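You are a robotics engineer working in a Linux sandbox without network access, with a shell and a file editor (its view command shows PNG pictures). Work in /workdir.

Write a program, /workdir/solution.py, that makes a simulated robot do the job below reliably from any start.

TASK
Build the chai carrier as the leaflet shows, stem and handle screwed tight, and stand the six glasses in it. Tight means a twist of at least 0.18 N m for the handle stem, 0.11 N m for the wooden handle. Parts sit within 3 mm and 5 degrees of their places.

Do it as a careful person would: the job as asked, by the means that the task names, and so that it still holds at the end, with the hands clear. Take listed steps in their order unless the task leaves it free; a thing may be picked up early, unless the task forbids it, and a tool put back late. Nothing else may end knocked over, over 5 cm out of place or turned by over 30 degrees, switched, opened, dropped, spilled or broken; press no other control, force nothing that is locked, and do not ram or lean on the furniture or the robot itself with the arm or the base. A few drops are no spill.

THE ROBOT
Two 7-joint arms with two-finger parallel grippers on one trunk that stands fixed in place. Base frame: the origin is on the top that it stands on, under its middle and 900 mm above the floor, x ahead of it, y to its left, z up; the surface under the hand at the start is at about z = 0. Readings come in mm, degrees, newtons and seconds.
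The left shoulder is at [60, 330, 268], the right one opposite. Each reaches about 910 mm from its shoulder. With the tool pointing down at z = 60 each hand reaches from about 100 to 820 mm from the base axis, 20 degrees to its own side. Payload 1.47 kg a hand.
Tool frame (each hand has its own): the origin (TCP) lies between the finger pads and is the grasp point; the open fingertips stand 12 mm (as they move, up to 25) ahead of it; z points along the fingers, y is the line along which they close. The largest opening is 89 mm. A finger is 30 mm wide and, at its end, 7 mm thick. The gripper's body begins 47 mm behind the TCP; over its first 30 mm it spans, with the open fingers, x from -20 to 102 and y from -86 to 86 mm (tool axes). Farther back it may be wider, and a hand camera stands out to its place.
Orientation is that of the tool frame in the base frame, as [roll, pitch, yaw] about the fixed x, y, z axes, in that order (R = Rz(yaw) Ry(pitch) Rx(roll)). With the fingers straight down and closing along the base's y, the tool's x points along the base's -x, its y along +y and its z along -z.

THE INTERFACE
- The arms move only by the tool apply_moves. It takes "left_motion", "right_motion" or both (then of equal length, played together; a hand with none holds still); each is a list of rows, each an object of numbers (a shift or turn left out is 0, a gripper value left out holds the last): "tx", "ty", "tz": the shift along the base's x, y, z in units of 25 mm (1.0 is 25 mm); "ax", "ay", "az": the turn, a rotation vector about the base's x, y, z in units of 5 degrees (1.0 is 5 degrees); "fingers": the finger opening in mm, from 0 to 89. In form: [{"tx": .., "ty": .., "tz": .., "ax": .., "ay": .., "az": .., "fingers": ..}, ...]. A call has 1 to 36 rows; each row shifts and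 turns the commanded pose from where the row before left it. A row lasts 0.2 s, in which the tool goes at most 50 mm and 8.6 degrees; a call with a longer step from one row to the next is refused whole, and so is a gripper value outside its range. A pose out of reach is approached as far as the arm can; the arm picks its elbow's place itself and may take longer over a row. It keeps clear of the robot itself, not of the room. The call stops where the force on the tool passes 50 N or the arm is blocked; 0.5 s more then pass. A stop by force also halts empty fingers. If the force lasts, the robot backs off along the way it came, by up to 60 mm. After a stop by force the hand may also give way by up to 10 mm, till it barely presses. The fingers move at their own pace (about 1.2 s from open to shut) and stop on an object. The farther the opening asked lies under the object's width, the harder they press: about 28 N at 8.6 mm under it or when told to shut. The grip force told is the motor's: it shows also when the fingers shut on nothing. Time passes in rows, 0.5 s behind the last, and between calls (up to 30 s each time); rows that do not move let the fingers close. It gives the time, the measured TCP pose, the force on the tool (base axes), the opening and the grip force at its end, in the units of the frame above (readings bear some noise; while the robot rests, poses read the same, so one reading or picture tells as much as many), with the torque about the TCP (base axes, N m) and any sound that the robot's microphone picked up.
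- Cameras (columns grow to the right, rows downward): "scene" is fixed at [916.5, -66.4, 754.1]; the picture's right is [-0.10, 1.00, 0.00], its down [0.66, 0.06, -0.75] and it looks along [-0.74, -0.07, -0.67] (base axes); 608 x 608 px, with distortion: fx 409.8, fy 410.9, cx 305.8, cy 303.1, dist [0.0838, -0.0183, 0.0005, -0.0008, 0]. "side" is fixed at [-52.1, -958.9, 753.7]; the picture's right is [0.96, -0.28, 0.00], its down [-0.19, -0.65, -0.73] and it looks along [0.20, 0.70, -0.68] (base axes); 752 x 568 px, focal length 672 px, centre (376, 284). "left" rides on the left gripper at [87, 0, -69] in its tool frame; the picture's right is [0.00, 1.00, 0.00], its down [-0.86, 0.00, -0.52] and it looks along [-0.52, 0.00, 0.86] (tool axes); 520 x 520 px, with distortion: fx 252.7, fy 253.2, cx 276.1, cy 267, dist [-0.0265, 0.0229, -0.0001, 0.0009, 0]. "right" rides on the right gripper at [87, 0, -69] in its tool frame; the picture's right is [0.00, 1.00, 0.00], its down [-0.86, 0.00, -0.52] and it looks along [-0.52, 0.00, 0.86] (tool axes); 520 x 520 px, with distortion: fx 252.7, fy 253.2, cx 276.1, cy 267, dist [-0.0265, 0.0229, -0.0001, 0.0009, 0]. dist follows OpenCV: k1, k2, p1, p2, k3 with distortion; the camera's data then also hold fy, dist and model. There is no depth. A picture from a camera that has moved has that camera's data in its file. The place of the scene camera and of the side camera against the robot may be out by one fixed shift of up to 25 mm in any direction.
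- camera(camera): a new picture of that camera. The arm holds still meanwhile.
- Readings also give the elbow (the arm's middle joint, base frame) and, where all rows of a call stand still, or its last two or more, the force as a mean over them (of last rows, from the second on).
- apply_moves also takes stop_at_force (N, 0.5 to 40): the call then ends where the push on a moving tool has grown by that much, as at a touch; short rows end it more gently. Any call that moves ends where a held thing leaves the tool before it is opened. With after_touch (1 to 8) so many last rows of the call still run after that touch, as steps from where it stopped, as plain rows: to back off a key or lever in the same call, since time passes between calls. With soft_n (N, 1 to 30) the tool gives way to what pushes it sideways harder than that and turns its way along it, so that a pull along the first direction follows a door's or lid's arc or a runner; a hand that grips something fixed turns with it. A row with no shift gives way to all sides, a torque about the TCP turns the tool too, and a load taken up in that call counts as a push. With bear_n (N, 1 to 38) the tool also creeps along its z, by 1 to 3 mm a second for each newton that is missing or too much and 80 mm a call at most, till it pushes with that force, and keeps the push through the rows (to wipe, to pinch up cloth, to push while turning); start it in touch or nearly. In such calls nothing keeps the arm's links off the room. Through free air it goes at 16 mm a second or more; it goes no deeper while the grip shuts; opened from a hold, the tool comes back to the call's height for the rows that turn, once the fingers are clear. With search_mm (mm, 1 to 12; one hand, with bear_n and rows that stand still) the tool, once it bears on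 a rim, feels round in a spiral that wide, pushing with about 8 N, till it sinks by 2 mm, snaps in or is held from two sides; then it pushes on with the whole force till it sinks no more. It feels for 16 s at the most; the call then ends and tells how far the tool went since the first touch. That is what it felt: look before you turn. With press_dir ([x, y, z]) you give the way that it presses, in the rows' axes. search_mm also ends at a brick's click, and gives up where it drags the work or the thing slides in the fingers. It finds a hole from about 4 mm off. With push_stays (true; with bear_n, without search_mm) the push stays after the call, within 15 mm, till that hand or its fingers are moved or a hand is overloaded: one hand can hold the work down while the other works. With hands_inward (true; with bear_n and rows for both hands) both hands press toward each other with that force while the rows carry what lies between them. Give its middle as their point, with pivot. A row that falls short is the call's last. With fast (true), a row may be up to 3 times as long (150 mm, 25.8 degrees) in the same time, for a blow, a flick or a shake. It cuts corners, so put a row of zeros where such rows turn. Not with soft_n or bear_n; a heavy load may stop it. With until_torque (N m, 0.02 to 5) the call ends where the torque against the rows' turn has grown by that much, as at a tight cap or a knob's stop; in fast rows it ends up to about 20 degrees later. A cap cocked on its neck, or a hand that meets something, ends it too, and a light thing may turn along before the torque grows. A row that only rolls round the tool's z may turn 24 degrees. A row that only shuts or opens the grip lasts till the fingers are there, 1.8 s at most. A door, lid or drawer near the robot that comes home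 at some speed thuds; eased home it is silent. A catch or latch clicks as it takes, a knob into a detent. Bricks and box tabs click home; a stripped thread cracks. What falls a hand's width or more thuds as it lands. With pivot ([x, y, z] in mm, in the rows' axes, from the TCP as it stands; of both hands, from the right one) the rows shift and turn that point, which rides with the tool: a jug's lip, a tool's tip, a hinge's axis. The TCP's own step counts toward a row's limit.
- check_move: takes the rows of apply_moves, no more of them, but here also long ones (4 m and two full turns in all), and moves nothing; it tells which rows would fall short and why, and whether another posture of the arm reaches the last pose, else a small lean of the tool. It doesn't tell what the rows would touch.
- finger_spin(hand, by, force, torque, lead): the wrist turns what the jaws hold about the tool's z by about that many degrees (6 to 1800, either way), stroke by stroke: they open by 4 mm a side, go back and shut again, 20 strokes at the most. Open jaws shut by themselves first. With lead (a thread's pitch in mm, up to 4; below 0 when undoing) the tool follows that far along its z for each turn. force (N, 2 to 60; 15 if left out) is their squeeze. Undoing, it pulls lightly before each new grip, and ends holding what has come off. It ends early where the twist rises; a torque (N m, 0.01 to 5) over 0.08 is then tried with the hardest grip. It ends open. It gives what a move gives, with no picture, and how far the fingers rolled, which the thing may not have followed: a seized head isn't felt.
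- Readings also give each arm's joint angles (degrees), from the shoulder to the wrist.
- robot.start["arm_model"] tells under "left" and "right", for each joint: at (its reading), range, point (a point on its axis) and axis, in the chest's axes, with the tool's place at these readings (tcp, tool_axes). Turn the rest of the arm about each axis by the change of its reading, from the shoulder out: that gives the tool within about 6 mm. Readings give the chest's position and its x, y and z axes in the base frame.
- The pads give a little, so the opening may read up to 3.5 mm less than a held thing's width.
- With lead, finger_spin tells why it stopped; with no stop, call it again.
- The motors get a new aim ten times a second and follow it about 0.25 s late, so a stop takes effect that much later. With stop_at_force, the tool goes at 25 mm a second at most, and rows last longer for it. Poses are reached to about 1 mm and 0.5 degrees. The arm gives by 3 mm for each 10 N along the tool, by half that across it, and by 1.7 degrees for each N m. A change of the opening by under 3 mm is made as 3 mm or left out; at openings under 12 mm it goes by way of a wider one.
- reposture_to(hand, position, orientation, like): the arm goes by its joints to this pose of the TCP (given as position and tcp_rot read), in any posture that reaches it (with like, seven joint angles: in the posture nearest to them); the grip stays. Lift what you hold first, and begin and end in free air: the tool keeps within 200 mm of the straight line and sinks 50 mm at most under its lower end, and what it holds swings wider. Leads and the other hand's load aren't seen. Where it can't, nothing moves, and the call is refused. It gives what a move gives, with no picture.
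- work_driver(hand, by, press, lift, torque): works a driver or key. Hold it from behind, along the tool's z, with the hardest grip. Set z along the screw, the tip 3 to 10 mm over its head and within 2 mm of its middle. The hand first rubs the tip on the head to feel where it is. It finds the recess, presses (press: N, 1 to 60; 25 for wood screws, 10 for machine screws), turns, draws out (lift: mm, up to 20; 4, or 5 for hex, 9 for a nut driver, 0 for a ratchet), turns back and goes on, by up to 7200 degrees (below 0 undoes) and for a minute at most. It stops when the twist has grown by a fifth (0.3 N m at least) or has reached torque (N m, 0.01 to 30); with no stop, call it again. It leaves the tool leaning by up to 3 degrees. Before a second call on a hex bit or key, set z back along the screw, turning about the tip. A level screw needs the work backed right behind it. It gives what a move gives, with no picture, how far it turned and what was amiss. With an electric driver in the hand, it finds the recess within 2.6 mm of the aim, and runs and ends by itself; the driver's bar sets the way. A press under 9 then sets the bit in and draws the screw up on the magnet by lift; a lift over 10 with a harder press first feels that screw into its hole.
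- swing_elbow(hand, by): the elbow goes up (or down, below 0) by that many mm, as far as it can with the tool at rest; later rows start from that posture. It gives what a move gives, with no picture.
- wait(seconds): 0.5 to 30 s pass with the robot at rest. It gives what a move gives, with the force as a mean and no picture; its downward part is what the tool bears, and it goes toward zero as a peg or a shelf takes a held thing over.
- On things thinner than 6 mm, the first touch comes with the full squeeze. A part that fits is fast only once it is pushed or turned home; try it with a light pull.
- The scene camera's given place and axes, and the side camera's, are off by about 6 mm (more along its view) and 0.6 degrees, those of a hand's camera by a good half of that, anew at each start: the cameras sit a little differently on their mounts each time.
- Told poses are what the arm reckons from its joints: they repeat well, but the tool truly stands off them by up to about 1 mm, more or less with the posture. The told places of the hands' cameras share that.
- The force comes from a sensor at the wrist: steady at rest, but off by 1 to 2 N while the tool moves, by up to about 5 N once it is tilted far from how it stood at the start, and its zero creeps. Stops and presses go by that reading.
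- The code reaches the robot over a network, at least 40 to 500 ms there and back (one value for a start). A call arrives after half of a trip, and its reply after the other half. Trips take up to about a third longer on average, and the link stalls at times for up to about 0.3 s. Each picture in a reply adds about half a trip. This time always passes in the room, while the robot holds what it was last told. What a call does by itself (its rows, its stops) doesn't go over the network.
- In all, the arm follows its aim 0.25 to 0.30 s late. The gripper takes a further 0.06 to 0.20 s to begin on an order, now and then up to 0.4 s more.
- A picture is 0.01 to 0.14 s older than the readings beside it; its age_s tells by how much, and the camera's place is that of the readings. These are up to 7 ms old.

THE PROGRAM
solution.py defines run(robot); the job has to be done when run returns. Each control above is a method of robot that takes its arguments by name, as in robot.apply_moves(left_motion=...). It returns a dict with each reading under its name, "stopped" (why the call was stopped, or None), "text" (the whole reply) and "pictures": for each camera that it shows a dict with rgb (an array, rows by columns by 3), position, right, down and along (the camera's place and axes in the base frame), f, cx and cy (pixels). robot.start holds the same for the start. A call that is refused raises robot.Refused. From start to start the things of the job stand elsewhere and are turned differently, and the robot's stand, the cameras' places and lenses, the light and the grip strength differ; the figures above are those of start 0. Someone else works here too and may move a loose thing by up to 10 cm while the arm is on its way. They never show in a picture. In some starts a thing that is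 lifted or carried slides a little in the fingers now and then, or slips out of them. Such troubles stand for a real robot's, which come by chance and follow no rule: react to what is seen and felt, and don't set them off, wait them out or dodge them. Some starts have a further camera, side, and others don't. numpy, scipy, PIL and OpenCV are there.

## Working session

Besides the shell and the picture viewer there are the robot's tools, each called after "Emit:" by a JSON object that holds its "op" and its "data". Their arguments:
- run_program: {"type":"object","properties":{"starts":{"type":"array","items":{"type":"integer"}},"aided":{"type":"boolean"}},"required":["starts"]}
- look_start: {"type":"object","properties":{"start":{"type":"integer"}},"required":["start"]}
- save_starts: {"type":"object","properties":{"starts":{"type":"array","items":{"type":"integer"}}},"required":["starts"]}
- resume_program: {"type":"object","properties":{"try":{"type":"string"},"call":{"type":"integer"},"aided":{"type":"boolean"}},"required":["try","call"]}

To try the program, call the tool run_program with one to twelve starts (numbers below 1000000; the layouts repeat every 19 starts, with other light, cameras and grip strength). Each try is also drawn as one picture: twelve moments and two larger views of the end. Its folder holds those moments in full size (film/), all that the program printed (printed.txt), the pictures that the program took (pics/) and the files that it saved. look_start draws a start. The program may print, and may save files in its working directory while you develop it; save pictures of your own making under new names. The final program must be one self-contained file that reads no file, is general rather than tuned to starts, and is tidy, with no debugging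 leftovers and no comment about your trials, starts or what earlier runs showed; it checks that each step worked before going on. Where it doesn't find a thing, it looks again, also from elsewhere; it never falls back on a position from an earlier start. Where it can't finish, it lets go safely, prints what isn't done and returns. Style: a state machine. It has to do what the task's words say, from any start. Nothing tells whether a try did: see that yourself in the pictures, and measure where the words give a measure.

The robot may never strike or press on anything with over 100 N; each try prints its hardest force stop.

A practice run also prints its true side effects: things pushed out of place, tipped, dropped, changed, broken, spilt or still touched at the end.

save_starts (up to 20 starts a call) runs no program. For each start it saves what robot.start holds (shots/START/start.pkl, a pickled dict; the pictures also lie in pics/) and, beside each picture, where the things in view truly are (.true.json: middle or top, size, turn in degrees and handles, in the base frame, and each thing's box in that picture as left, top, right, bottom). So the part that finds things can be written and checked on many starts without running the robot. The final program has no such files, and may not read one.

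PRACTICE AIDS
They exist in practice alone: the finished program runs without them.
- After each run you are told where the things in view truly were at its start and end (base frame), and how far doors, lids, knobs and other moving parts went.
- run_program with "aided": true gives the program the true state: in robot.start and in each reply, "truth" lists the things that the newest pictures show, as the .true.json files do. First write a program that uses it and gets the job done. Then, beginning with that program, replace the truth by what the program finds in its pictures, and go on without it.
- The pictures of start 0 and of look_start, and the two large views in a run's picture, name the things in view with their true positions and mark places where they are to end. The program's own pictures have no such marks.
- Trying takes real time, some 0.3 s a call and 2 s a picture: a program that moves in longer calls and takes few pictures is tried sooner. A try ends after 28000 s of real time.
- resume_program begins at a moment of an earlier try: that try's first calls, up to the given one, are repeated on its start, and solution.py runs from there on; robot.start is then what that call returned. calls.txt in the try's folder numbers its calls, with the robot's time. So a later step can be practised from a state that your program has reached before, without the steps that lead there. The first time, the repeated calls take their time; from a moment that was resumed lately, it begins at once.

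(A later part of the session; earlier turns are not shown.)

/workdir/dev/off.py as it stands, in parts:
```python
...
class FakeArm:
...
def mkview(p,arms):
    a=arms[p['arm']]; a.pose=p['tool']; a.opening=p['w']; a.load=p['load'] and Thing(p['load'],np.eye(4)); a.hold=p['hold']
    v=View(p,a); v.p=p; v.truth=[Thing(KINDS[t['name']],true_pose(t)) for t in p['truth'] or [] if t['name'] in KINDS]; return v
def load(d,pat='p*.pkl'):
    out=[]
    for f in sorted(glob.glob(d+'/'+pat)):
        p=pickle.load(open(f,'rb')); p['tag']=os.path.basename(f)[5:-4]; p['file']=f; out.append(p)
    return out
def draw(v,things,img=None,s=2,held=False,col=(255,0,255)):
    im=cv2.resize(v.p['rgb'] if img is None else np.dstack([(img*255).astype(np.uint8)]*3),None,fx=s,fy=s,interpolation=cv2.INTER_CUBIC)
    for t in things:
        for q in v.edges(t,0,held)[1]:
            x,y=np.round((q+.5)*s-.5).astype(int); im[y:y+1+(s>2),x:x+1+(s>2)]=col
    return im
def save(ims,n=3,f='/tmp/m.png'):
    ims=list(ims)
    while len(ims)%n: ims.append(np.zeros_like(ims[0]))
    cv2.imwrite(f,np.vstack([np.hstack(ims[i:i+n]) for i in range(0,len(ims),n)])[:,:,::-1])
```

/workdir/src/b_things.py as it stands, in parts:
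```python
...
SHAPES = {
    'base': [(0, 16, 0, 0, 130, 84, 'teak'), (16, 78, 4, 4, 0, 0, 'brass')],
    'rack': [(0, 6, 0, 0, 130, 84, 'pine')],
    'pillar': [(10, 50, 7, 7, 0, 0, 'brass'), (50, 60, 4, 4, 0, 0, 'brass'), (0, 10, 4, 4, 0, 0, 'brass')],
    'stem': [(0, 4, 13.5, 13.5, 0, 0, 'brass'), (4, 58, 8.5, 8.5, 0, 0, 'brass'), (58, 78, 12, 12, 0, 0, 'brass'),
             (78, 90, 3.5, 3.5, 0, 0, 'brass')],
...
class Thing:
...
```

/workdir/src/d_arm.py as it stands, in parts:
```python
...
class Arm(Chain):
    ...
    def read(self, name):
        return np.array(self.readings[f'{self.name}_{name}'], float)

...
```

```bash
cd /workdir && cat src/g_eyes.py src/h_hands.py
```

```text
# ---------------------------------------------------------------- finding the things

CELL = 4
COUNTS = {'base': 1, 'rack': 1, 'handle': 1, 'stem': 1, 'pillar': 4, 'glass': 6}
CONTRAST = {'base': .35, 'rack': .3, 'handle': .25, 'stem': .35, 'pillar': .33, 'glass': .2}  # the least for a sighting
SEATED_CONTRAST = {**CONTRAST, 'glass': .1}


def cells(x_low, x_high, y_low, y_high):
    x, y = np.meshgrid(np.arange(x_low, x_high, CELL), np.arange(y_low, y_high, CELL), indexing='ij')
    return np.stack([x, y, 0 * x], -1).astype(float)


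def stances(kind):
    """The ways a thing may rest: its pose at the origin, the heights to look at, and the turns to try."""
    if kind in ('base', 'rack'):
        top = SHAPES[kind][0][1]
        return [(shift(z=foot), [foot + top], range(0, 180, 5)) for foot in ((0,) if kind == 'base' else (20, 0))]
    if kind == 'handle':
        return [(shift(z=foot), [foot + 26], range(0, 180, 15)) for foot in (BOARD, 0)]
    foot = BOARD - 10 if kind == 'pillar' else 0
    return [(shift(z=foot), {'pillar': [28, 50], 'stem': [12, 40, 68], 'glass': [20, 50, 78]}[kind], [0]),
            (lying(kind, (0, 0), 0), [LYING[kind][0]], range(0, 180 if kind == 'pillar' else 360, 15))]


def template(thing, height):
    """Weights that add up the evidence inside a thing's section and take off that round it."""
    half = CELL * (42 if thing.kind in ('base', 'rack') else 16)
    grid = cells(-half, half + 1, -half, half + 1) + (height - .1) * UP
    distance = thing.distance(grid)
    inside, around = distance < 0, (distance > 3) & (distance < 13)
    if thing.kind in ('base', 'rack'):
        rounds = norm((grid[:, :, None] - apply(thing.pose, PADS))[..., :2]).min(-1)
        inside, around = inside & (rounds > 28), around | (rounds < 22)
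    return inside / inside.sum() - around / around.sum()


def candidates(kind, views, grid, count):
    """The likeliest poses of a kind of thing on the grid, well apart."""
    def section(height):
        evidence = seen = 0
        for view in views:
            pixels = view.project(grid + height * UP)
            weight = pick_out(view.open, pixels) / norm(grid - view.pose[:3, 3]) ** 4
            evidence, seen = evidence + weight * pick_out(view.evidence[SHAPES[kind][0][6]], pixels), seen + weight
        return evidence / np.maximum(seen, 1e-20)

    for stance, heights, turns in stances(kind):
        sections = [section(height) for height in heights]
        poses = [turn(z=angle) @ stance for angle in turns]
        scores = np.array([np.mean([cv2.filter2D(picture, -1, template(Thing(kind, pose), height))
                                    for picture, height in zip(sections, heights)], 0) for pose in poses])
        for _ in range(count):
            index, *cell = np.unravel_index(scores.argmax(), scores.shape)
            if scores.max() < .15:
                break
            yield shift(*grid[tuple(cell)]) @ poses[index]
            if kind in ('stem', 'glass') and len(poses) > 1:
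                yield shift(*grid[tuple(cell)]) @ turn(z=180) @ poses[index]
            scores[:, norm(grid - grid[tuple(cell)]) < (24 if kind == 'pillar' else 44)] = 0


def collides(thing, others):
    """Whether a thing would be where another already is."""
    core = apply(thing.pose, np.linspace(.15, .85, 5)[:, None] * thing.points[:, 2].max() * UP)
    core = np.r_[core, core * (1, 1, 0) + 8 * UP]
    return any(other.distance(core).min() < (18 if thing.kind == 'glass' else 4) for other in others)


class Eyes:
    def __init__(self, robot, world, arms):
        self.robot, self.world, self.arms = robot, world, arms
        self.calibrated = set()

    def look(self, arm):
        return View(self.robot.camera(camera=arm.name)['pictures'][arm.name], arm)

    def find(self, kind, views, count, known, grid=cells(-100, 560, -800, 640)):
        """Up to so many things of a kind that the views show, besides the known ones."""
        sightings = []
        for pose in candidates(kind, views, grid, count + 2):
            thing = Thing(kind, pose)
            if not collides(thing, known):
                near = sorted(views, key=lambda view: -view.edges(thing, 0)[4] / norm(view.pose[:3, 3] - thing.place))
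                sightings.append(fit(thing, near[:4], (8, 4, 2, 2) if kind in ('base', 'rack') else (5, 3, 2)))
        found = []
        for pose, score, seen in sorted(sightings, key=lambda sighting: -sighting.score):
            thing = Thing(kind, pose)
            if score > CONTRAST[kind] and seen > .6 and len(found) < count and not collides(thing, known + found):
                found.append(thing)
        return found

    def follow(self, views, thing, tolerance=12):
        """The pose of a thing that should be about where it was, or None if the views don't show it there."""
        pose, score, seen = fit(thing, views, (7, 4, 2, 2))
        near = norm(Thing(thing.kind, pose).middle - thing.middle) < tolerance
        return pose if near and score > CONTRAST[thing.kind] and seen > .12 else None

    def calibrate(self, arm, views):
        """Finds how a hand's camera sits on its mount, from views of the base all round."""
        base = self.world.one('base')
        pose, score, _ = fit(base, [view for view in views if view.arm is arm], (14, 8, 4, 2, 2), mount=True)
        if score < .55:
            arm.mount = np.eye(4)
            raise Trouble(f'the {arm.name} camera does not show the base clearly')
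        self.calibrated.add(arm)
        self.world.move(base, pose)

    def find_carrier(self, views):
        """Finds the base, and with it what is built in."""
        world = self.world
        if not world.all('base'):
            world.things += self.find('base', views, 1, [])
        elif not self.follow_carrier(views):
            top = world.top()
            raised = cells(-100, 560, -800, 640) + (top.place[2] - 20) * UP * (top.kind == 'rack')
            for found in self.find(top.kind, views, 1, [], raised):
                world.move(world.one('base'), shift(z=-found.place[2]) @ found.pose)

    def follow_carrier(self, views):
        top = self.world.top()
        pose = self.follow(views, top, 20)
        if pose is not None:
            self.world.move(self.world.one('base'), pose @ inverse(top.pose) @ self.world.one('base').pose)
        return pose is not None

    def find_built(self, views):
        """Takes note of parts that have come to rest in the seats now due."""
        world, kind = self.world, self.world.due()
        base = world.one('base')
        for seat in world.open_seats(kind) if kind else []:
            for angle in range(0, 180, 12 if kind == 'handle' else 180):
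                trial = Thing(kind, base.pose @ shift(z=5 * (kind in TWISTS)) @ seat @ turn(z=angle))
                if self.shows(views, trial):
                    trial.seat = inverse(base.pose) @ trial.pose
                    world.things.append(trial)
                    break

    def shows(self, views, thing):
        """Whether the views show a thing right at its pose."""
        views = [view for view in views if view.edges(thing, 0)[4] > .5]
        if not views:
            return False
        if thing.kind == 'rack':
            pose, score, _ = fit(thing, views, spread=(5, 5, 8, 3, 3, 2))
        else:
            pose, score, _ = fit(thing, views, (4, 2, 2), (5, 5, 0, 0, 0, 8))
        miss = norm(apply(pose, thing.points) - apply(thing.pose, thing.points)).max()
        return score > SEATED_CONTRAST[thing.kind] and miss < (3 if thing.kind == 'pillar' else 6)

    def find_parts(self, views):
        """Finds all loose parts anew; returns whether none is missing."""
        world = self.world
        self.find_built(views)
        stands = world.all('rest') + world.all('board')
        known = world.carrier() + self.arms[0].trunk
        for kind in list(COUNTS)[1:]:
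            missing = COUNTS[kind] - sum(thing.kind == kind for thing in known)
            known += self.find(kind, views, missing, known) if missing else []
        parts = [thing for thing in known if thing.kind in COUNTS]
        if not stands:
            stands += [Thing('rest', thing.pose @ shift(z=-20)) for thing in parts if thing.kind == 'rack']
            stands += [Thing('board', shift(*thing.place[:2]) @ turn(z=90)) for thing in parts
                       if thing.kind in ('pillar', 'handle')]
            world.edge = max(thing.middle[0] for thing in parts) + 25
        world.things = parts + stands
        return len(parts) == sum(COUNTS.values())

    def newcomers(self, view, place):
        """Takes note of glasses that now stand near a place; returns whether there are any."""
        grid = cells(place[0] - 160, place[0] + 160, place[1] - 160, place[1] + 160)
        found = self.find('glass', [view], 2, self.world.things + self.arms[0].trunk, grid)
        found = [glass for glass in found if glass.upright and glass.place[0] < self.world.edge + 20
                 and fit(glass, [view], (2,)).score > .3]
        self.world.things += found
        return bool(found)

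    def inspect(self, view):
        """Looks how the load sits in the fingers; returns whether it has shifted."""
        arm = view.arm
        held = Thing(arm.load.kind, arm.pose @ arm.hold)
        if held.kind == 'rack':
            pose, score, _ = fit(held, [view], (12, 6, 2, 2), (5, 2, 5, 1, 5, 2), arm.pose)
            arm.hold = inverse(arm.pose) @ pose if score > CONTRAST['rack'] else arm.hold
            return False
        sightings = [fit(Thing(held.kind, shift(z=-drop) @ held.pose), [view], (10, 5, 2, 2), (3, 0, 10, 0, 6, 0), arm.pose)
                     for drop in (0, 7, 14, 21)]
        pose, score, _ = max(sightings, key=lambda sighting: sighting.score)
        slid = norm(apply(pose, held.points) - apply(held.pose, held.points)).max() > 3.5
        if slid and score > max(CONTRAST[held.kind], 1.25 * fit(held, [view], (2,), (1, 0, 1, 0, 1, 0), arm.pose).score):
            arm.hold = inverse(arm.pose) @ pose
            return True
        return False


# ---------------------------------------------------------------- handling the things

PITCH = 1.25  # of both threads
ROUND_ABOUT = [shift(*place) for place in 1.2 * np.r_[[(0, 0, 0)], circle(6), 2 * circle(12)]]
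TURNED_ABOUT = [turn(z=angle) for angle in (0, .4, -.4, .8, -.8)] + ROUND_ABOUT[1:7]


class Hands:
    """Picking, placing, inserting and screwing, each checked by sight or by feel."""

    def __init__(self, world, eyes, planner):
        self.world, self.eyes, self.planner = world, eyes, planner

    def hover(self, arm, stations):
        """Brings the hand over the first of the stations that the arm can go down to."""
        arm.other.travel(arm.other.PARK)
        for station in stations[:6]:
            try:
                arm.travel(station.posture, station.hover)
            except Refusal:
                continue
            if arm.reaches(station.pose):
                return station
        raise Trouble(f'the {arm.name} hand cannot get there')

    def grasp(self, thing, plan):
        arm, grip = plan.arm, plan.grip
        station = self.hover(arm, plan.picks)
        on_thing = inverse(thing.pose) @ station.pose
        view = self.eyes.look(arm)
        seen = self.eyes.follow([view], thing)
        if seen is None:
            raise Trouble(f'the {thing.kind} is not where it was')
        self.world.move(thing, seen)
        if self.eyes.newcomers(view, thing.place):
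            raise Trouble(f'a glass has been moved next to the {thing.kind}')
        pose = seen @ on_thing
        arm.move(grip.opening, shift(z=station.hover[2, 3] - pose[2, 3]) @ pose, shift(z=42) @ pose)
        arm.move(pose, pace=5, stop_at_force=7)
        x, _, z = (inverse(arm.pose) @ pose)[:3, 3]
        arm.move(0 if grip.width < 20 else grip.width - 10)
        if abs(arm.opening - grip.width) > 5:
            raise Trouble(f'the fingers have no proper grip on the {thing.kind}')
        arm.load, arm.grip, arm.hold = thing, grip, shift(x, 0, z) @ inverse(grip.pose)

    def pick(self, thing, plan):
        arm = plan.arm
        self.grasp(thing, plan)
        thing.seat = None
        arm.move(shift(z=20) @ arm.aim, pace=6)
        arm.move(arm.raised(HANDLING[thing.kind].hover))

    def carry(self, arm, targets, onto=None):
        """Brings the load over the best of the (cost, pose) targets, on the table or on a thing; returns that pose."""
        for _ in range(4):
            frame = onto.pose if onto else np.eye(4)
            stations = self.planner.places(arm, arm.load, arm.grip._replace(pose=inverse(arm.hold)),
                                           [(cost, frame @ pose) for cost, pose in targets])
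            target = self.hover(arm, stations).pose @ arm.hold
            if not arm.holds():
                raise Trouble(f'the {arm.load.kind} has left the fingers')
            view = self.eyes.look(arm)
            if onto and arm.load.kind != 'rack' and not self.eyes.follow_carrier([view]):
                raise Trouble('the carrier is not where it was')
            if not self.eyes.inspect(view) and not self.eyes.newcomers(view, target[:3, 3]):
                return inverse(frame) @ target
        raise Trouble(f'the {arm.load.kind} keeps shifting')

    def release(self, arm, pose, seat=None):
        thing = arm.load
        arm.load, thing.seat = None, seat
        self.world.move(thing, pose)
        arm.move(arm.grip.opening, shift(z=24) @ arm.aim, pace=8)
        arm.move(arm.raised(HANDLING[thing.kind].hover))

    def lower(self, arm, pose):
        """Lowers the load till it touches; returns how far it then is above the pose."""
        down = pose @ inverse(arm.hold)
        arm.move(shift(z=arm.aim[2, 3] - down[2, 3]) @ down, shift(z=48) @ down)
        arm.glide(shift(z=8) @ down, pace=5, stop_at_force=3) or arm.glide(shift(z=-6) @ down, pace=2, stop_at_force=3)
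        if not arm.holds():
            raise Trouble(f'the {arm.load.kind} has left the fingers')
        return (arm.pose - down)[2, 3]

    def set_down(self, arm, pose, seat=None):
        if self.lower(arm, pose) > 24:
            raise Trouble(f'the {arm.load.kind} met something on its way down')
        self.release(arm, pose, seat)

    def insert(self, arm, pose, depth, offsets=ROUND_ABOUT):
        """Enters the load where it goes in so far above its pose, feeling round about; returns the pose as felt."""
        for _ in range(3):
            def at(offset, height):
                return shift(z=depth + height) @ pose @ offset @ inverse(arm.hold)

            height = arm.aim[2, 3] - at(offsets[0], 0)[2, 3]
            arm.move(at(offsets[0], height), at(offsets[0], np.clip(height, 4, 26)))
            if height < 6 or not arm.glide(at(offsets[0], 4), pace=5, stop_at_force=3):
                push, torque = arm.push, arm.torque
                for count, offset in enumerate(offsets):
                    arm.move(at(offset, 2.5), at(offset, -3), pace=1.5)
                    if arm.push - push < 3 and norm(arm.torque - torque) < .15:
                        return pose @ offset
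                    arm.move(shift(z=5.5) @ arm.aim)
                    if count in (0, 6) and self.eyes.inspect(self.eyes.look(arm)):
                        break
                else:
                    break
            arm.move(shift(z=26) @ arm.aim, pace=8)
            if not arm.holds():
                break
            self.eyes.inspect(self.eyes.look(arm))
        raise Trouble(f'the {arm.load.kind} does not go in')

    def push_home(self, arm, pose, seat=None):
        arm.move(shift(z=-.8) @ pose @ inverse(arm.hold), pace=3)
        self.release(arm, pose, seat)

    def put_back(self, arm):
        """Puts the load down where it came from, or else on a free spot."""
        thing = arm.load
        arm.move(arm.raised(max(arm.aim[2, 3], HANDLING[thing.kind].hover)), pace=10)
        targets = [(0, thing.pose @ spin) for spin in (spins(thing.kind) if thing.upright else [np.eye(4), turn(z=180)])]
        if thing.kind not in ('base', 'rack'):
            targets += self.planner.standing_spots(thing, extra=200)
        pose = self.carry(arm, targets)
        if thing.kind == 'pillar' and thing.upright and norm(pose[:3, 3] - thing.place) < 1:
            self.push_home(arm, self.insert(arm, pose, 10))
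        else:
            self.set_down(arm, pose)

    def set_aside(self, thing, avoid=()):
        """Moves a thing to a handier spot, or else the glass that is most in its way."""
        neighbours = sorted(self.world.loose('glass'), key=lambda glass: norm(glass.middle - thing.middle))
        for candidate in [thing] * (thing.kind != 'rack') + [glass for glass in neighbours if glass is not thing][:2]:
            plan, targets = self.planner.relay(candidate, list(avoid) + [thing] * (candidate is not thing))
            if plan:
                self.pick(candidate, plan)
                self.set_down(plan.arm, self.carry(plan.arm, targets))
                return
        raise Trouble(f'no grip moves the {thing.kind}')

    def slide_base(self, pose):
        """Takes the base by its stud and moves it just above the table."""
        base = self.world.one('base')
        plan = self.planner.plan(base, [(0, pose @ spin) for spin in spins('base')], leans=(0,))
        if plan:
            arm, move = plan.arm, pose @ inverse(base.pose)
            self.grasp(base, plan)
            try:
                arm.move(shift(z=6) @ arm.aim, pace=3)
                arm.move(move @ arm.aim, pace=10)
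                arm.glide(shift(z=-9) @ arm.aim, pace=2, stop_at_force=5)
            finally:
                self.release(arm, pose)

    def screw(self, arm):
        """Turns the part in the fingers down its thread, stroke by stroke, till the twist says that it is tight."""
        part, base = arm.load, self.world.one('base')
        bar, wanted = part.kind == 'handle', 1.4 * TWISTS[part.kind]
        axis, free, resumed = arm.aim[:2, 3], arm.torque[2], part.turned != 0

        def centred():
            return shift(*axis, arm.aim[2, 3]) @ tool(heading(-arm.aim[:, 0]))

        def roll(angle, twist, **options):
            before = arm.pose
            stopped = arm.glide(*rolled(arm.aim, angle, PITCH), twist=twist, **options)
            angle = (heading(before[:, 0]) - heading(arm.pose[:, 0]) + 30) % 360 - 30
            part.turned += angle
            part.seat = part.seat @ turn(z=-angle)
            part.pose = base.pose @ part.seat
            return stopped

        for _ in range(24):
            stroke = min(arm.roll_room(1) - 30, 180 if bar else 270)
            brisk = part.turned + stroke < 3 * 360 and not resumed
            if stroke > 0 and roll(stroke, 20 if brisk else 8, until_torque=.52 * wanted + .02 * bar):
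                for _ in range(10):
                    roll(3, 1)
                    if arm.torque[2] - free > wanted:
                        part.tight = True
                        return
            top = shift(z=32 * bar) @ centred()
            back = rolled(top, -180 if bar else -min(arm.roll_room(-1), 285))
            arm.move(arm.grip.opening, centred(), top, *back, shift(z=-32 * bar) @ back[-1], twist=23)
            free = arm.torque[2]
            arm.move(arm.grip.width - 10)
            if not arm.holds():
                raise Trouble(f'the fingers have lost the {part.kind}')
        raise Trouble(f'the {part.kind} does not get tight')
```

```bash
cd /workdir && cat src/i_job.py dev/x_log.py dev/off.py dev/sheet.py
```

```text
# ---------------------------------------------------------------- the job

class Job:
    """The state machine. Each state does one piece of work and names the next state."""

    MOST_TROUBLES = 14
    MOST_STEPS = 90

    def __init__(self, robot):
        self.world, readings = World(), dict(robot.start)
        self.arms = right, left = [Arm(robot, name, readings, self.world) for name in ('right', 'left')]
        right.other, left.other = left, right
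        self.eyes = Eyes(robot, self.world, self.arms)
        self.planner = Planner(self.world, self.arms)
        self.hands = Hands(self.world, self.eyes, self.planner)
        self.troubles = []

    def run(self):
        state = self.survey
        for _ in range(self.MOST_STEPS):
            try:
                state = state()
            except Trouble as trouble:
                self.troubles.append(str(trouble))
                state = self.recover
            if state is None:
                return
            if len(self.troubles) > self.MOST_TROUBLES:
                break
        self.give_up()

    # Helpers

    def next_step(self):
        kind = self.world.due()
        if kind in TWISTS and self.world.built(kind):
            return self.screw_tight
        return {'pillar': self.fit_pillar, 'rack': self.fit_rack, 'stem': self.start_thread, 'glass': self.stand_glass,
                'handle': self.start_thread, None: self.verify}[kind]

    def view_from(self, arm, choices):
        """A view from the cheapest of the (cost, pose) choices that the arm reaches, as a list of one or none."""
        costs, poses = zip(*choices)
        stations = arm.stations(poses, np.array(costs), arm.bulk(89), [], 0)
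        return [self.eyes.look(arm)] if stations and self.hands.hover(arm, stations) else []

    def sweep(self, arm, x):
        """Views of the arm's side of the table from high up."""
        return [view for y in ((380, 170, -40) if arm.shoulder[1] > 0 else (-540, -330, -110))
                for view in self.view_from(arm, [(cost, shift(x, y, 380) @ tool(yaw, lean)) for cost, yaw, lean in
                                                 ((0, 0, 15), (5, 20, 15), (5, -20, 15), (10, 180, 22))])]

    def circle_base(self, arm):
        """Three views of the base with the hand turned all round."""
        x, y, _ = self.world.one('base').place
        stations = arm.stations([shift(np.clip(x, 250, 330), y, 240) @ tool(yaw) for yaw in range(0, 360, 15)], 0,
                                arm.bulk(89), [], 0)
        self.hands.hover(arm, sorted(stations, key=lambda station: station.cost + .3 * abs(
            station.posture[6] - 120 * np.sign(arm.shoulder[1]))))
        views, step = [self.eyes.look(arm)], min(arm.roll_room(1) / 2, 120)
        for _ in range(2):
            arm.move(*rolled(arm.aim, step), twist=23)
            views.append(self.eyes.look(arm))
        return views

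    def fetch(self, kind, seats, **choices):
        """Brings a loose part over one of the seats: the arm and that seat, or None if it had to make room first."""
        base = self.world.one('base')
        parts = sorted(self.world.loose(kind), key=lambda part: (not part.upright, norm(part.place - base.place)))
        if not parts:
            raise Trouble(f'no loose {kind} was found')
        targets = [(0, seat @ spin) for seat in seats for spin in spins(kind)]
        for part in parts:
            if part.upright or kind == 'pillar':
                plan = self.planner.plan(part, [(cost, base.pose @ pose) for cost, pose in targets], **choices)
                if plan:
                    self.hands.pick(part, plan)
                    return plan.arm, self.hands.carry(plan.arm, targets, base)
        self.hands.set_aside(parts[0])
        return None

    def confirm(self, arm, part):
        """Looks at a part that has just been let go in its seat."""
        views = [self.eyes.look(arm)]
        if not (self.eyes.follow_carrier(views) and self.eyes.shows(views, part)):
            part.seat = None
            raise Trouble(f'the {part.kind} does not show in its seat')

    # States

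    def survey(self):
        """Looks the table over with both hands, again from elsewhere if something is missing."""
        views = []
        for x in 330, 230:
            for arm in self.arms[::-1]:
                views += self.sweep(arm, x)
                self.eyes.find_carrier(views)
                if arm not in self.eyes.calibrated and self.world.all('base'):
                    views += self.circle_base(arm)
                    self.eyes.calibrate(arm, views)
            if len(self.eyes.calibrated) == 2 and self.eyes.find_parts(views):
                break
        return self.next_step() if self.world.built('pillar') else self.clear_site

    def clear_site(self):
        """Sees to it that all corners of the base are in reach."""
        pose, in_way = self.planner.site()
        if in_way:
            self.hands.set_aside(in_way[0], [Thing('base', pose)])
            return self.clear_site
        if not np.allclose(pose, self.world.one('base').pose, atol=.01):
            self.hands.slide_base(pose)
        return self.next_step()

    def fit_pillar(self):
        brought = self.fetch('pillar', self.world.open_seats('pillar'))
        if brought:
            arm, seat = brought
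            pillar = arm.load
            self.hands.push_home(arm, self.hands.insert(arm, self.world.one('base').pose @ seat, 10), seat)
            self.confirm(arm, pillar)
        return self.next_step()

    def fit_rack(self):
        brought = self.fetch('rack', self.world.open_seats('rack'))
        if brought:
            arm, seat = brought
            rack = arm.load
            over_stud = self.hands.insert(arm, self.world.one('base').pose @ seat, 22)
            self.hands.push_home(arm, self.hands.insert(arm, over_stud, 10, TURNED_ABOUT), seat)
            self.confirm(arm, rack)
        return self.next_step()

    def start_thread(self):
        """Sets the stem or the handle on its stud."""
        kind = self.world.due()
        brought = self.fetch(kind, self.world.open_seats(kind), leans=(0,))
        if brought:
            arm, seat = brought
            pose = self.hands.insert(arm, self.world.one('base').pose @ seat, 16 if kind == 'stem' else 12)
            arm.glide(pose @ inverse(arm.hold), pace=1, stop_at_force=4)
            arm.load.seat = seat
            self.world.move(arm.load, pose)
            if norm(arm.hold[:2, 2]) > .03 or norm(arm.hold[:2, 3]) > 2.5:
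                self.hands.release(arm, shift(z=5) @ pose, seat)
        return self.next_step()

    def screw_tight(self):
        part = self.world.one(self.world.due())
        arm = next((arm for arm in self.arms if arm.load is part), None)
        if arm is None:
            plan = self.planner.plan(part, [(0, part.pose @ spin) for spin in spins(part.kind)], leans=(0,))
            if not plan:
                raise Trouble(f'no grip turns the {part.kind}')
            self.hands.grasp(part, plan)
            arm = plan.arm
        try:
            self.hands.screw(arm)
        finally:
            self.hands.release(arm, part.pose, part.seat)
        return self.next_step()

    def stand_glass(self):
        seats = self.world.open_seats('glass')
        middle = [seat for seat in seats if seat[0, 3] == 0]
        brought = self.fetch('glass', middle or seats)
        if brought:
            arm, seat = brought
            glass = arm.load
            self.hands.set_down(arm, self.world.one('base').pose @ seat, seat)
            self.confirm(arm, glass)
        return self.next_step()

    def verify(self):
        """Takes the hands away from the finished carrier."""
        for arm in self.arms:
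            arm.travel(arm.PARK)
        print('The chai carrier is built and the six glasses stand in it.')

    def recover(self):
        """Frees and raises the hands after a trouble."""
        for arm in self.arms:
            if arm.load and arm.holds() and arm.load.seat is None:
                self.hands.put_back(arm)
            arm.load = None
            if arm.aim[2, 3] < 200:
                arm.move(min(arm.opening + 10, 89), shift(z=24) @ arm.aim, pace=8)
                arm.move(arm.raised(240))
        return self.survey

    def give_up(self):
        """Lets go of what the hands hold, on whatever is below, and tells what is left."""
        for arm in self.arms:
            try:
                if arm.load:
                    arm.glide(arm.raised(10), pace=5, stop_at_force=4)
                    arm.glide(arm.grip.opening)
                    arm.load = None
                arm.glide(arm.raised(max(arm.aim[2, 3], 250)), pace=15)
            except Trouble as trouble:
                self.troubles.append(str(trouble))
        left = [f'{kind} ({len(self.world.open_seats(kind))})' for kind in SEATS if self.world.open_seats(kind)]
        left += [f'tightening the {kind}' for kind in TWISTS if not any(part.tight for part in self.world.built(kind))]
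        print('Not done:', ', '.join(left) or 'parking the arms')
        print('Last troubles:', '; '.join(self.troubles[-3:]))


def run(robot):
    Job(robot).run()
# ---- development logging (never in the final file)
import pickle, time, traceback
np.set_printoptions(precision=1,suppress=True,linewidth=200)
KINDS={'carrier base':'base','glass rack':'rack','brass pillar':'pillar','chai glass':'glass','handle stem':'stem','wooden handle':'handle'}
LOG=open('log.txt','w',buffering=1); J=[None]; N=[0]; TRUTH=[[]]; SEEN={}; T0=time.time()
def log(*a): print('%6.1f'%J[0].arms[0].readings['clock'],*a,file=LOG)
def desc(x):
    if isinstance(x,Thing): return f'{x.kind}{x.middle.round(0)}'
    if isinstance(x,Arm): return x.name
    if isinstance(x,Plan): return f'plan({x.cost:.0f},{x.arm.name},g{x.grip.cost:.0f})'
    if isinstance(x,np.ndarray) and x.shape==(4,4): return f'{x[:3,3]}'
    if isinstance(x,(str,int,float,bool,np.floating,np.bool_)) or x is None: return str(round(x,1) if isinstance(x,float) else x)
    return ''
def trace(cls,name,after=None,before=True):
    f=getattr(cls,name)
    def g(s,*a,**k):
        if before: log(name,*[desc(x) for x in a])
        try: r=f(s,*a,**k)
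        except Trouble as t:
            if not getattr(t,'told',0): t.told=1; log('TROUBLE in',name,':',t)
            raise
        if after: after(s,r,*a)
        return r
    setattr(cls,name,g)
for n in 'survey clear_site fit_pillar fit_rack start_thread screw_tight stand_glass verify recover give_up'.split(): trace(Job,n)
for n in 'put_back set_aside slide_base'.split(): trace(Hands,n)
def true_of(kind,c):
    ts=[t for t in TRUTH[0] if KINDS[t['name']]==kind]
    return min(ts,key=lambda t:norm(t['centre']-c)) if ts else None
def cmp(thing,pose=None):
    th=Thing(thing.kind,thing.pose if pose is None else pose); t=true_of(th.kind,th.middle)
    return '' if not t else f"true-est {t['centre']-th.middle} yaw {t['yaw']} est {heading(th.pose[:,0]):.1f} tilt {t['tilt']}"
trace(Hands,'grasp',lambda s,r,thing,plan: log('  grasped w',plan.arm.opening,'hold',plan.arm.hold[:3,3],'F',plan.arm.read('wrist_force'),'q',plan.arm.posture))
trace(Hands,'insert',lambda s,r,arm,pose,*a: log('  inserted off',(r-pose)[:2,3],'F',arm.read('wrist_force'),'T',arm.readings[arm.name+'_torque']),False)
trace(Hands,'lower',lambda s,r,arm,pose: log('  lowered %.1f'%r,(arm.pose@arm.hold-pose)[:2,3],'F',arm.read('wrist_force')),False)
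trace(Eyes,'follow',lambda s,r,views,thing,*a: log('  follow',desc(thing),'LOST' if r is None else ('moved %s '%(r-thing.pose)[:2,3]+cmp(thing,r)),'score %.2f seen %.2f'%LAST[0][1:]),False)
trace(Eyes,'shows',lambda s,r,views,thing: (r or len(views)==1) and log('  shows',desc(thing),r,'score %.2f'%LAST[0].score,(LAST[0].pose-thing.pose)[:3,3],cmp(thing)),False)
def _insp(s,r,view):
    a=view.arm; th=Thing(a.load.kind,a.pose@a.hold); t=true_of(th.kind,th.middle)
    d=None if not t else (t['centre']-th.middle)@a.pose[:3,:3]
    log('  inspect','SHIFTED' if r else '',a.hold[:3,3],'w',a.opening,'true-est(tool)',d,'tilt',t and t['tilt'],'MISSED' if t and norm(d)>3.5 else '')
trace(Eyes,'inspect',_insp,False)
trace(Eyes,'newcomers',lambda s,r,*a: r and log('  NEWCOMER',desc(s.world.things[-1]),cmp(s.world.things[-1])),False)
trace(Eyes,'find_parts',lambda s,r,*a: log('  parts',r,*[desc(t)+'*'*(t.seat is not None)+'_'*(not t.upright) for t in s.world.things if t.kind in COUNTS]),False)
LAST=[Sighting(np.eye(4),0,0)]; _fit=fit
def fit(*a,**k): LAST[0]=_fit(*a,**k); return LAST[0]
def _look(s,arm):
    r=s.robot.camera(camera=arm.name); d=dict(r['pictures'][arm.name]); TRUTH[0]=[t for t in r.get('truth') or [] if t['name'] in KINDS]
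    tag=[f.name for f in traceback.extract_stack() if f.name in('sweep','circle_base','grasp','carry','insert','confirm','verify')][-1]
    d.update(truth=r.get('truth'),tool=arm.pose,w=arm.opening,arm=arm.name,load=arm.load and arm.load.kind,hold=arm.hold,mount=arm.mount,
             world=[(t.kind,t.pose,t.seat) for t in s.world.things],clock=arm.readings['clock'])
    pickle.dump(d,open(f'p{N[0]:03d}_{tag}.pkl','wb'))
    if tag not in('sweep','circle_base'): log('  picture',N[0],tag)
    N[0]+=1; return View(r['pictures'][arm.name],arm)
Eyes.look=_look
_call=Arm.call; CALLS=open('moves.txt','w',buffering=1)
def _c(s,control,**k):
    try: r=_call(s,control,**k)
    except Refusal as t: log('  REFUSED',t,s.name,s.posture,'->',np.array(k.get('like',[])),'other',s.other.posture); raise
    R=s.readings; snd=[l for l in R['text'].split('\n') if 'sound' in l or 'heard' in l]
    print('%6.1f'%R['clock'],control,s.name,len(k.get(s.name+'_motion',[])),{x:k[x] for x in k if x in('stop_at_force','until_torque')},s.pose[:3,3],'w',s.opening,'F',s.read('wrist_force'),'T',R[s.name+'_torque'],'q',s.posture,(r or '')[:70],snd or '',file=CALLS)
    if snd or r and not(set(k)&{'stop_at_force','until_torque'}) or r and 'left the' in r: log('  EVENT',control,r,snd,s.pose[:3,3])
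    return r
Arm.call=_c
_screw=Hands.screw
def _s(s,arm):
    p=arm.load; y=heading(p.seat[:,0])
    try: _screw(s,arm)
    finally: log('  screwed',p.kind,'turned %.0f'%p.turned,'yaw %.0f -> %.0f'%(y,heading(p.seat[:,0])),'T',arm.readings[arm.name+'_torque'],'z',arm.pose[2,3])
Hands.screw=_s
def run(robot):
    j=J[0]=Job(robot)
    try: j.run()
    finally: log('END troubles',len(j.troubles),'real %.0f cpu %.0f'%(time.time()-T0,time.process_time())); print('troubles',len(j.troubles))
# offline harness: loads the source parts and makes views from saved pictures
import glob,pickle,time,sys,os
exec(''.join(open(f).read() for f in sorted(glob.glob('/workdir/src/*.py'))))
np.set_printoptions(precision=1,suppress=True,linewidth=190)
KINDS={'carrier base':'base','glass rack':'rack','brass pillar':'pillar','chai glass':'glass','handle stem':'stem','wooden handle':'handle'}
HALF={'base':39,'rack':3,'pillar':30,'glass':42.5,'handle':16,'stem':45}
def true_pose(t):
    k=KINDS[t['name']]; c=np.array(t['centre'],float)
    if t['tilt']>60 and k in('stem','pillar','glass'): return lying(k,c,t['yaw'])
    return shift(*c)@turn(z=t['yaw'])@shift(z=-HALF[k])
class FakeArm:
    def __init__(s,n): s.name=n; s.mount=np.eye(4); s.load=None
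def mkview(p,arms):
    a=arms[p['arm']]; a.pose=p['tool']; a.opening=p['w']; a.load=p['load'] and Thing(p['load'],np.eye(4)); a.hold=p['hold']
    v=View(p,a); v.p=p; v.truth=[Thing(KINDS[t['name']],true_pose(t)) for t in p['truth'] or [] if t['name'] in KINDS]; return v
def load(d,pat='p*.pkl'):
    out=[]
    for f in sorted(glob.glob(d+'/'+pat)):
        p=pickle.load(open(f,'rb')); p['tag']=os.path.basename(f)[5:-4]; p['file']=f; out.append(p)
    return out
def draw(v,things,img=None,s=2,held=False,col=(255,0,255)):
    im=cv2.resize(v.p['rgb'] if img is None else np.dstack([(img*255).astype(np.uint8)]*3),None,fx=s,fy=s,interpolation=cv2.INTER_CUBIC)
    for t in things:
        for q in v.edges(t,0,held)[1]:
            x,y=np.round((q+.5)*s-.5).astype(int); im[y:y+1+(s>2),x:x+1+(s>2)]=col
    return im
def save(ims,n=3,f='/tmp/m.png'):
    ims=list(ims)
    while len(ims)%n: ims.append(np.zeros_like(ims[0]))
    cv2.imwrite(f,np.vstack([np.hstack(ims[i:i+n]) for i in range(0,len(ims),n)])[:,:,::-1])
import sys,glob,pickle,numpy as np,cv2
d=glob.glob(f'/workdir/runs/{sys.argv[1]}*')[0]; ims=[]
for n in sys.argv[2:]:
    im=pickle.load(open(f'{d}/{n}.pkl','rb'))['rgb']; im=(255*(im/255.)**.8).astype(np.uint8)
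    im=cv2.resize(im,(int(im.shape[1]*500/im.shape[0]),500),interpolation=cv2.INTER_AREA)[:,:500].copy()
    cv2.putText(im,n,(5,20),0,.7,(255,255,0),2); ims.append(im)
while len(ims)%4: ims.append(np.zeros_like(ims[0]))
cv2.imwrite('/tmp/m.png',np.vstack([np.hstack(ims[i:i+4]) for i in range(0,len(ims),4)])[:,:,::-1])
```

Emit:
{"op": "run_program", "data": {"starts": [0,2,4], "aided": true}}

```text
start 0: the program ran to its end; ended at 1619 s after 980 calls; force stops 0; side effects: none; picture: runs/022_start0/film.png
truly, at the start (base frame, mm): carrier base middle [274.0, -200.0, 39.0], turned -90.0 degrees; glass rack middle [235.0, -527.0, 23.0], turned -101.0 degrees; brass pillar middle [429.0, -380.0, 36.0], turned 90.0 degrees; brass pillar middle [429.0, -420.0, 36.0], turned 90.0 degrees; brass pillar middle [429.0, -460.0, 36.0], turned 90.0 degrees; brass pillar middle [429.0, -500.0, 36.0], turned 90.0 degrees; chai glass middle [25.0, -160.0, 43.0], turned -34.0 degrees; chai glass middle [417.0, -12.0, 43.0], turned 159.0 degrees; chai glass middle [178.0, -12.0, 43.0], turned -57.0 degrees; chai glass middle [397.0, 263.0, 43.0], turned 88.0 degrees; chai glass middle [278.0, 202.0, 43.0], turned 43.0 degrees; chai glass middle [322.0, 101.0, 43.0], turned -10.0 degrees; handle stem middle [420.0, -199.0, 13.0], turned 58.0 degrees; wooden handle middle [429.0, -552.0, 32.0], turned 0.0 degrees; parts board middle [429.0, -470.0, 12.0], turned -90.0 degrees; leaflet middle [591.0, -21.0, 133.0], turned -91.0 degrees
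truly, at the end (base frame, mm): carrier base middle [274.0, -200.0, 39.0], turned -90.0 degrees; glass rack middle [235.0, -528.0, 23.0], turned -102.0 degrees; brass pillar middle [386.0, -386.0, 7.0], turned -31.0 degrees; brass pillar middle [214.0, -454.0, 7.0], turned -146.0 degrees; brass pillar middle [265.0, -350.0, 13.0], turned 151.0 degrees; brass pillar middle [429.0, -500.0, 36.0], turned 90.0 degrees; chai glass middle [25.0, -160.0, 43.0], turned -34.0 degrees; chai glass middle [417.0, -12.0, 43.0], turned 159.0 degrees; chai glass middle [178.0, -12.0, 43.0], turned -57.0 degrees; chai glass middle [397.0, 263.0, 43.0], turned 88.0 degrees; chai glass middle [278.0, 202.0, 43.0], turned 43.0 degrees; chai glass middle [322.0, 101.0, 43.0], turned -10.0 degrees; handle stem middle [420.0, -199.0, 13.0], turned 58.0 degrees; wooden handle middle [429.0, -552.0, 32.0], turned 0.0 degrees; plate rest middle [235.0, -527.0, 10.0], turned -101.0 degrees; parts board middle [429.0, -470.0, 12.0], turned -90.0 degrees
truly, parts that move: spray bottle trigger turns from 0 (shut) to 20 (open) degrees: -0 at the start, -0 to -0 on the way, -0 at the end
Not done: pillar (4), rack (1), stem (1), glass (6), handle (1), tightening the stem, tightening the handle
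Last troubles: the pillar is not where it was; the pillar is not where it was; the pillar is not where it was
troubles 15

start 2: the program ran to its end; ended at 2785 s after 1732 calls; force stops 0; side effects: none; picture: runs/022_start2/film.png
truly, at the start (base frame, mm): carrier base middle [224.0, -250.0, 39.0], turned -90.0 degrees; glass rack middle [133.0, -550.0, 23.0], turned -99.0 degrees; brass pillar middle [379.0, -430.0, 36.0], turned 90.0 degrees; brass pillar middle [379.0, -470.0, 36.0], turned 90.0 degrees; brass pillar middle [379.0, -510.0, 36.0], turned 90.0 degrees; brass pillar middle [379.0, -550.0, 36.0], turned 90.0 degrees; chai glass middle [362.0, -279.0, 43.0], turned 113.0 degrees; chai glass middle [288.0, -67.0, 43.0], turned -70.0 degrees; chai glass middle [48.0, -233.0, 43.0], turned 19.0 degrees; chai glass middle [359.0, 25.0, 43.0], turned 133.0 degrees; chai glass middle [366.0, 123.0, 43.0], turned -93.0 degrees; chai glass middle [215.0, 155.0, 43.0], turned 175.0 degrees; handle stem middle [149.0, 40.0, 13.0], turned -113.0 degrees; wooden handle middle [379.0, -602.0, 32.0], turned 0.0 degrees; leaflet middle [540.0, -106.0, 133.0], turned -82.0 degrees; watering can middle [600.0, -470.0, 105.0], turned 160.0 degrees
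truly, at the end (base frame, mm): carrier base middle [224.0, -250.0, 39.0], turned -90.0 degrees; glass rack middle [133.0, -550.0, 23.0], turned -99.0 degrees; brass pillar middle [249.0, -480.0, 7.0], turned 67.0 degrees; brass pillar middle [251.0, -462.0, 7.0], turned 58.0 degrees; brass pillar middle [295.0, -339.0, 23.0], turned 2.0 degrees; brass pillar middle [273.0, -447.0, 7.0], turned -132.0 degrees; chai glass middle [259.0, 61.0, 43.0], turned 117.0 degrees; chai glass middle [217.0, -26.0, 43.0], turned 47.0 degrees; chai glass middle [48.0, -233.0, 43.0], turned 19.0 degrees; chai glass middle [359.0, 25.0, 43.0], turned 133.0 degrees; chai glass middle [366.0, 123.0, 43.0], turned -93.0 degrees; chai glass middle [215.0, 155.0, 43.0], turned 175.0 degrees; handle stem middle [149.0, 40.0, 13.0], turned -113.0 degrees; wooden handle middle [379.0, -602.0, 32.0], turned 0.0 degrees; leaflet middle [540.0, -106.0, 133.0], turned -82.0 degrees
truly, parts that move: spray bottle trigger turns from 0 (shut) to 20 (open) degrees: -0 at the start, -0 to -0 on the way, -0 at the end
Not done: pillar (4), rack (1), stem (1), glass (6), handle (1), tightening the stem, tightening the handle
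Last troubles: the pillar does not show in its seat; the pillar does not show in its seat; the fingers have no proper grip on the glass
troubles 6

start 4: the program ran to its end; ended at 1444 s after 928 calls; force stops 0; side effects: none; picture: runs/022_start4/film.png
truly, at the start (base frame, mm): carrier base middle [200.0, -84.0, 39.0], turned 89.0 degrees; glass rack middle [246.0, -407.0, 23.0], turned -92.0 degrees; brass pillar middle [429.0, -280.0, 36.0], turned 90.0 degrees; brass pillar middle [429.0, -320.0, 36.0], turned 90.0 degrees; brass pillar middle [429.0, -360.0, 36.0], turned 90.0 degrees; brass pillar middle [429.0, -400.0, 36.0], turned 90.0 degrees; chai glass middle [150.0, 235.0, 43.0], turned -39.0 degrees; chai glass middle [194.0, 102.0, 43.0], turned 174.0 degrees; chai glass middle [289.0, 99.0, 43.0], turned -74.0 degrees; chai glass middle [408.0, -1.0, 43.0], turned 105.0 degrees; chai glass middle [422.0, 258.0, 43.0], turned 98.0 degrees; chai glass middle [248.0, 209.0, 43.0], turned 36.0 degrees; handle stem middle [393.0, -100.0, 13.0], turned 68.0 degrees; wooden handle middle [429.0, -452.0, 32.0], turned 0.0 degrees; leaflet middle [604.0, 50.0, 133.0], turned -89.0 degrees; parts board middle [429.0, -370.0, 12.0], turned -90.0 degrees
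truly, at the end (base frame, mm): carrier base middle [200.0, -84.0, 39.0], turned 89.0 degrees; glass rack middle [246.0, -407.0, 23.0], turned -92.0 degrees; brass pillar middle [354.0, -138.0, 7.0], turned 56.0 degrees; brass pillar middle [130.0, 78.0, 7.0], turned 117.0 degrees; brass pillar middle [303.0, -195.0, 13.0], turned 87.0 degrees; brass pillar middle [428.0, -400.0, 36.0], turned 91.0 degrees; chai glass middle [150.0, 235.0, 43.0], turned -39.0 degrees; chai glass middle [194.0, 102.0, 43.0], turned 174.0 degrees; chai glass middle [289.0, 99.0, 43.0], turned -74.0 degrees; chai glass middle [408.0, -1.0, 43.0], turned 105.0 degrees; chai glass middle [422.0, 258.0, 43.0], turned 98.0 degrees; chai glass middle [248.0, 209.0, 43.0], turned 36.0 degrees; handle stem middle [393.0, -100.0, 13.0], turned 65.0 degrees; wooden handle middle [429.0, -452.0, 32.0], turned 1.0 degrees; plate rest middle [246.0, -407.0, 10.0], turned -92.0 degrees; parts board middle [428.0, -370.0, 12.0], turned -89.0 degrees
truly, parts that move: spray bottle trigger turns from 0 (shut) to 20 (open) degrees: -0 at the start, -0 to -0 on the way, -0 at the end
Not done: pillar (4), rack (1), stem (1), glass (6), handle (1), tightening the stem, tightening the handle
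Last troubles: the pillar is not where it was; the pillar is not where it was; the pillar is not where it was
troubles 15
```

```bash
cd /workdir && head -60 runs/022_start0/log.txt | cut -c1-260; tail -2 runs/022_start*/log.txt | cut -c1-200
```

```text
   0.0 survey
  59.1   follow base[ 274. -199.   39.] moved [-0.2 -0.1] true-est [ 0.4 -1.2  0. ] yaw -90.0 est 89.9 tilt 0 score 0.61 seen 1.00
  67.2   parts True base[ 275. -200.   39.] rack[ 236. -528.   23.] handle[ 431. -553.   32.] stem[ 420. -198.   13.]_ pillar[ 429. -501.   36.] pillar[ 429. -420.   36.] pillar[ 429. -379.   36.] pillar[ 429. -460.   36.] glass[278. 203.  42.] glass[417. -11.
  67.2 clear_site
  67.2 fit_pillar
  67.2 grasp pillar[ 429. -379.   36.] plan(26,right,g0)
  76.2   picture 12 grasp
  76.2   follow pillar[ 429. -379.   36.] moved [ 0.3 -1.9] true-est [-0.2  1.1  0. ] yaw 90.0 est -7.4 tilt 0 score 0.67 seen 1.00
  83.5   grasped w 13.9 hold [-0.7  0.  48.6] F [ 0.3 -0.2  0.4] q [ -7.6   1.2  -0.2 148.9  -0.4  30.1 120.1]
  91.3   picture 13 carry
  91.3   follow base[ 275. -200.   39.] moved [-0.8  0.1] true-est [0.2 0.2 0. ] yaw -90.0 est 90.0 tilt 0 score 0.71 seen 0.81
  91.3   inspect SHIFTED [-20.7   0.1  73.4] w 13.9 true-est(tool) [ 12.9  -0.1 -24.9] tilt 0 MISSED
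  96.3   picture 14 carry
  96.3   follow base[ 274. -200.   39.] moved [ 0.7 -0.9] true-est [-0.4  1.1  0. ] yaw -90.0 est 90.0 tilt 0 score 0.71 seen 0.78
  96.3   inspect  [-20.7   0.1  73.4] w 13.9 true-est(tool) [ 14.   -0.8 -25.2] tilt 12 MISSED
 101.8   inserted off [0. 0.] F [ 0.4 -0.4 -0.7] T [0.05, 0.06, 0.03]
 106.4   picture 15 confirm
 106.4   follow base[ 274. -201.   39.] moved [ 0.2 -0. ] true-est [-0.7  1.1  0. ] yaw -90.0 est 90.0 tilt 0 score 0.71 seen 0.79
 106.4   shows pillar[ 347. -319.   36.] False score 0.12 [2.2 1.  0. ] true-est [  1.4 -31.9 -23. ] yaw 25.0 est -90.0 tilt 109
 106.4 TROUBLE in fit_pillar : the pillar does not show in its seat
 106.4 recover
 109.8 survey
 130.4   follow base[ 275. -201.   39.] moved [-1.1  2.6] true-est [ 0.5 -1.5  0. ] yaw -90.0 est 90.0 tilt 0 score 0.67 seen 1.00
 154.4   follow base[ 274. -199.   39.] moved [ 0.7 -1.2] true-est [-0.2 -0.3  0. ] yaw -90.0 est 90.1 tilt 0 score 0.70 seen 1.00
 154.4   parts False base[ 274. -200.   39.] rack[ 235. -528.   23.] handle[ 428. -552.   32.] stem[ 421. -199.   13.]_ pillar[ 429. -501.   36.] pillar[ 429. -421.   36.] pillar[ 429. -460.   36.] pillar[ 349. -367.    7.]_ glass[417. -11.  42.] glass[178. -1
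 179.3   follow base[ 274. -200.   39.] moved [-0.2  0.3] true-est [ 0.  -0.6  0. ] yaw -90.0 est 90.1 tilt 0 score 0.69 seen 1.00
 202.6   follow base[ 274. -199.   39.] moved [ 0.1 -0.2] true-est [-0.1 -0.4  0. ] yaw -90.0 est 90.0 tilt 0 score 0.70 seen 1.00
 202.6   parts True base[ 274. -200.   39.] rack[ 235. -528.   23.] handle[ 428. -553.   32.] stem[ 421. -199.   13.]_ pillar[ 430. -501.   36.] pillar[ 429. -420.   36.] pillar[ 429. -459.   36.] pillar[ 447. -448.    7.]_ glass[418. -11.  42.] glass[278. 203
 202.6 clear_site
 202.6 fit_pillar
 202.6 grasp pillar[ 429. -420.   36.] plan(27,right,g0)
 211.6   picture 28 grasp
 211.6   follow pillar[ 429. -420.   36.] moved [ 0.6 -1. ] true-est [-0.7  1.2  0. ] yaw 90.0 est 14.4 tilt 0 score 0.73 seen 1.00
 218.1   grasped w 13.9 hold [ 0.3  0.  48.4] F [ 0.3 -0.6  0. ] q [ -10.9    2.5   -2.9  147.3    0.2   30.1 -133.6]
 224.7   picture 29 carry
 224.7   follow base[ 274. -200.   39.] moved [ 0.2 -1. ] true-est [-0.2  0.7  0. ] yaw -90.0 est 90.0 tilt 0 score 0.68 seen 0.66
 224.7   inspect SHIFTED [-18.6   0.   71.3] w 13.9 true-est(tool) [ 13.1  -0.3 -24. ] tilt 0 MISSED
 228.2   picture 30 carry
 228.2   follow base[ 274. -201.   39.] moved [ 0.3 -0.3] true-est [-0.5  1.   0. ] yaw -90.0 est 90.0 tilt 0 score 0.70 seen 0.78
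 228.2   inspect  [-18.6   0.   71.3] w 13.9 true-est(tool) [ 13.6  -0.1 -24.3] tilt 12 MISSED
 233.8   inserted off [0. 0.] F [ 0.5 -1.  -1. ] T [0.16, 0.07, 0.05]
 238.5   picture 31 confirm
 238.5   follow base[ 275. -201.   39.] moved [-0.  -0.2] true-est [-0.5  1.2  0. ] yaw -90.0 est 90.0 tilt 0 score 0.70 seen 0.78
 238.5   shows pillar[ 346. -319.   36.] False score 0.10 [-0.7 -0.2 -0. ] true-est [  1.5 -32.7 -23. ] yaw 24.0 est -90.0 tilt 108
 238.5 TROUBLE in fit_pillar : the pillar does not show in its seat
 238.5 recover
 241.9 survey
 262.8   follow base[ 275. -201.   39.] moved [-1.1  2.6] true-est [ 0.6 -1.4  0. ] yaw -90.0 est 90.0 tilt 0 score 0.68 seen 1.00
 287.6   follow base[ 273. -199.   39.] moved [ 0.6 -1. ] true-est [-0.  -0.4  0. ] yaw -90.0 est 90.0 tilt 0 score 0.70 seen 1.00
 287.6   parts False base[ 274. -200.   39.] rack[ 235. -528.   23.] handle[ 430. -553.   32.] stem[ 421. -199.   13.]_ pillar[ 429. -501.   36.] pillar[ 429. -460.   36.] pillar[ 216. -456.    7.]_ pillar[ 348. -367.    7.]_ glass[417. -11.  42.] glass[278. 2
 312.0   follow base[ 274. -200.   39.] moved [-0.2  0.4] true-est [ 0.2 -0.8  0. ] yaw -90.0 est 90.0 tilt 0 score 0.69 seen 1.00
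 336.0   follow base[ 274. -199.   39.] moved [ 0.2 -0.3] true-est [ 0.  -0.4  0. ] yaw -90.0 est 90.0 tilt 0 score 0.70 seen 1.00
 336.0   parts True base[ 274. -200.   39.] rack[ 235. -529.   23.] handle[ 429. -553.   32.] stem[ 421. -199.   13.]_ pillar[ 429. -501.   36.] pillar[ 429. -459.   36.] pillar[ 216. -456.    7.]_ pillar[ 349. -364.    7.]_ glass[278. 203.  42.] glass[418. -1
 336.0 clear_site
 336.0 fit_pillar
 336.0 grasp pillar[ 429. -459.   36.] plan(25,right,g0)
 346.1   picture 44 grasp
 346.1   follow pillar[ 429. -459.   36.] moved [ 0.4 -1.8] true-est [0.1 1.2 0. ] yaw 90.0 est 45.7 tilt 0 score 0.61 seen 1.00
 352.6   grasped w 13.5 hold [ 0.   0.  48.2] F [ 0.8 -0.6 -0.4] q [ -19.5    4.3   -0.2  144.9    0.2   30.8 -140.8]
 359.6   picture 45 carrytail: option used in invalid context -- 2
```

```bash
cd /workdir && cat > dev/v8.py <<'E'
exec(open('/workdir/dev/off.py').read())
arms={n:FakeArm(n) for n in('left','right')}
ims=[]
for f in sys.argv[1:]:
    p=pickle.load(open(glob.glob('/workdir/runs/'+f+'*.pkl')[0],'rb')); a=arms[p['arm']]; a.mount=p['mount']
    v=mkview(p,arms)
    th=[Thing(p['load'],p['tool']@p['hold'])] if p['load'] else []
    im=draw(v,th,held=True,s=3); ev=draw(v,th,img=v.evidence[SHAPES[p['load']][0][6]],held=True,s=3)
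    ims+=[im[700:1500,500:1150],ev[700:1500,500:1150]]
save(ims,4 if len(ims)>2 else 2)
E
python dev/v8.py 022_start0/p013 022_start4/p013
```

```text
(no output)
```

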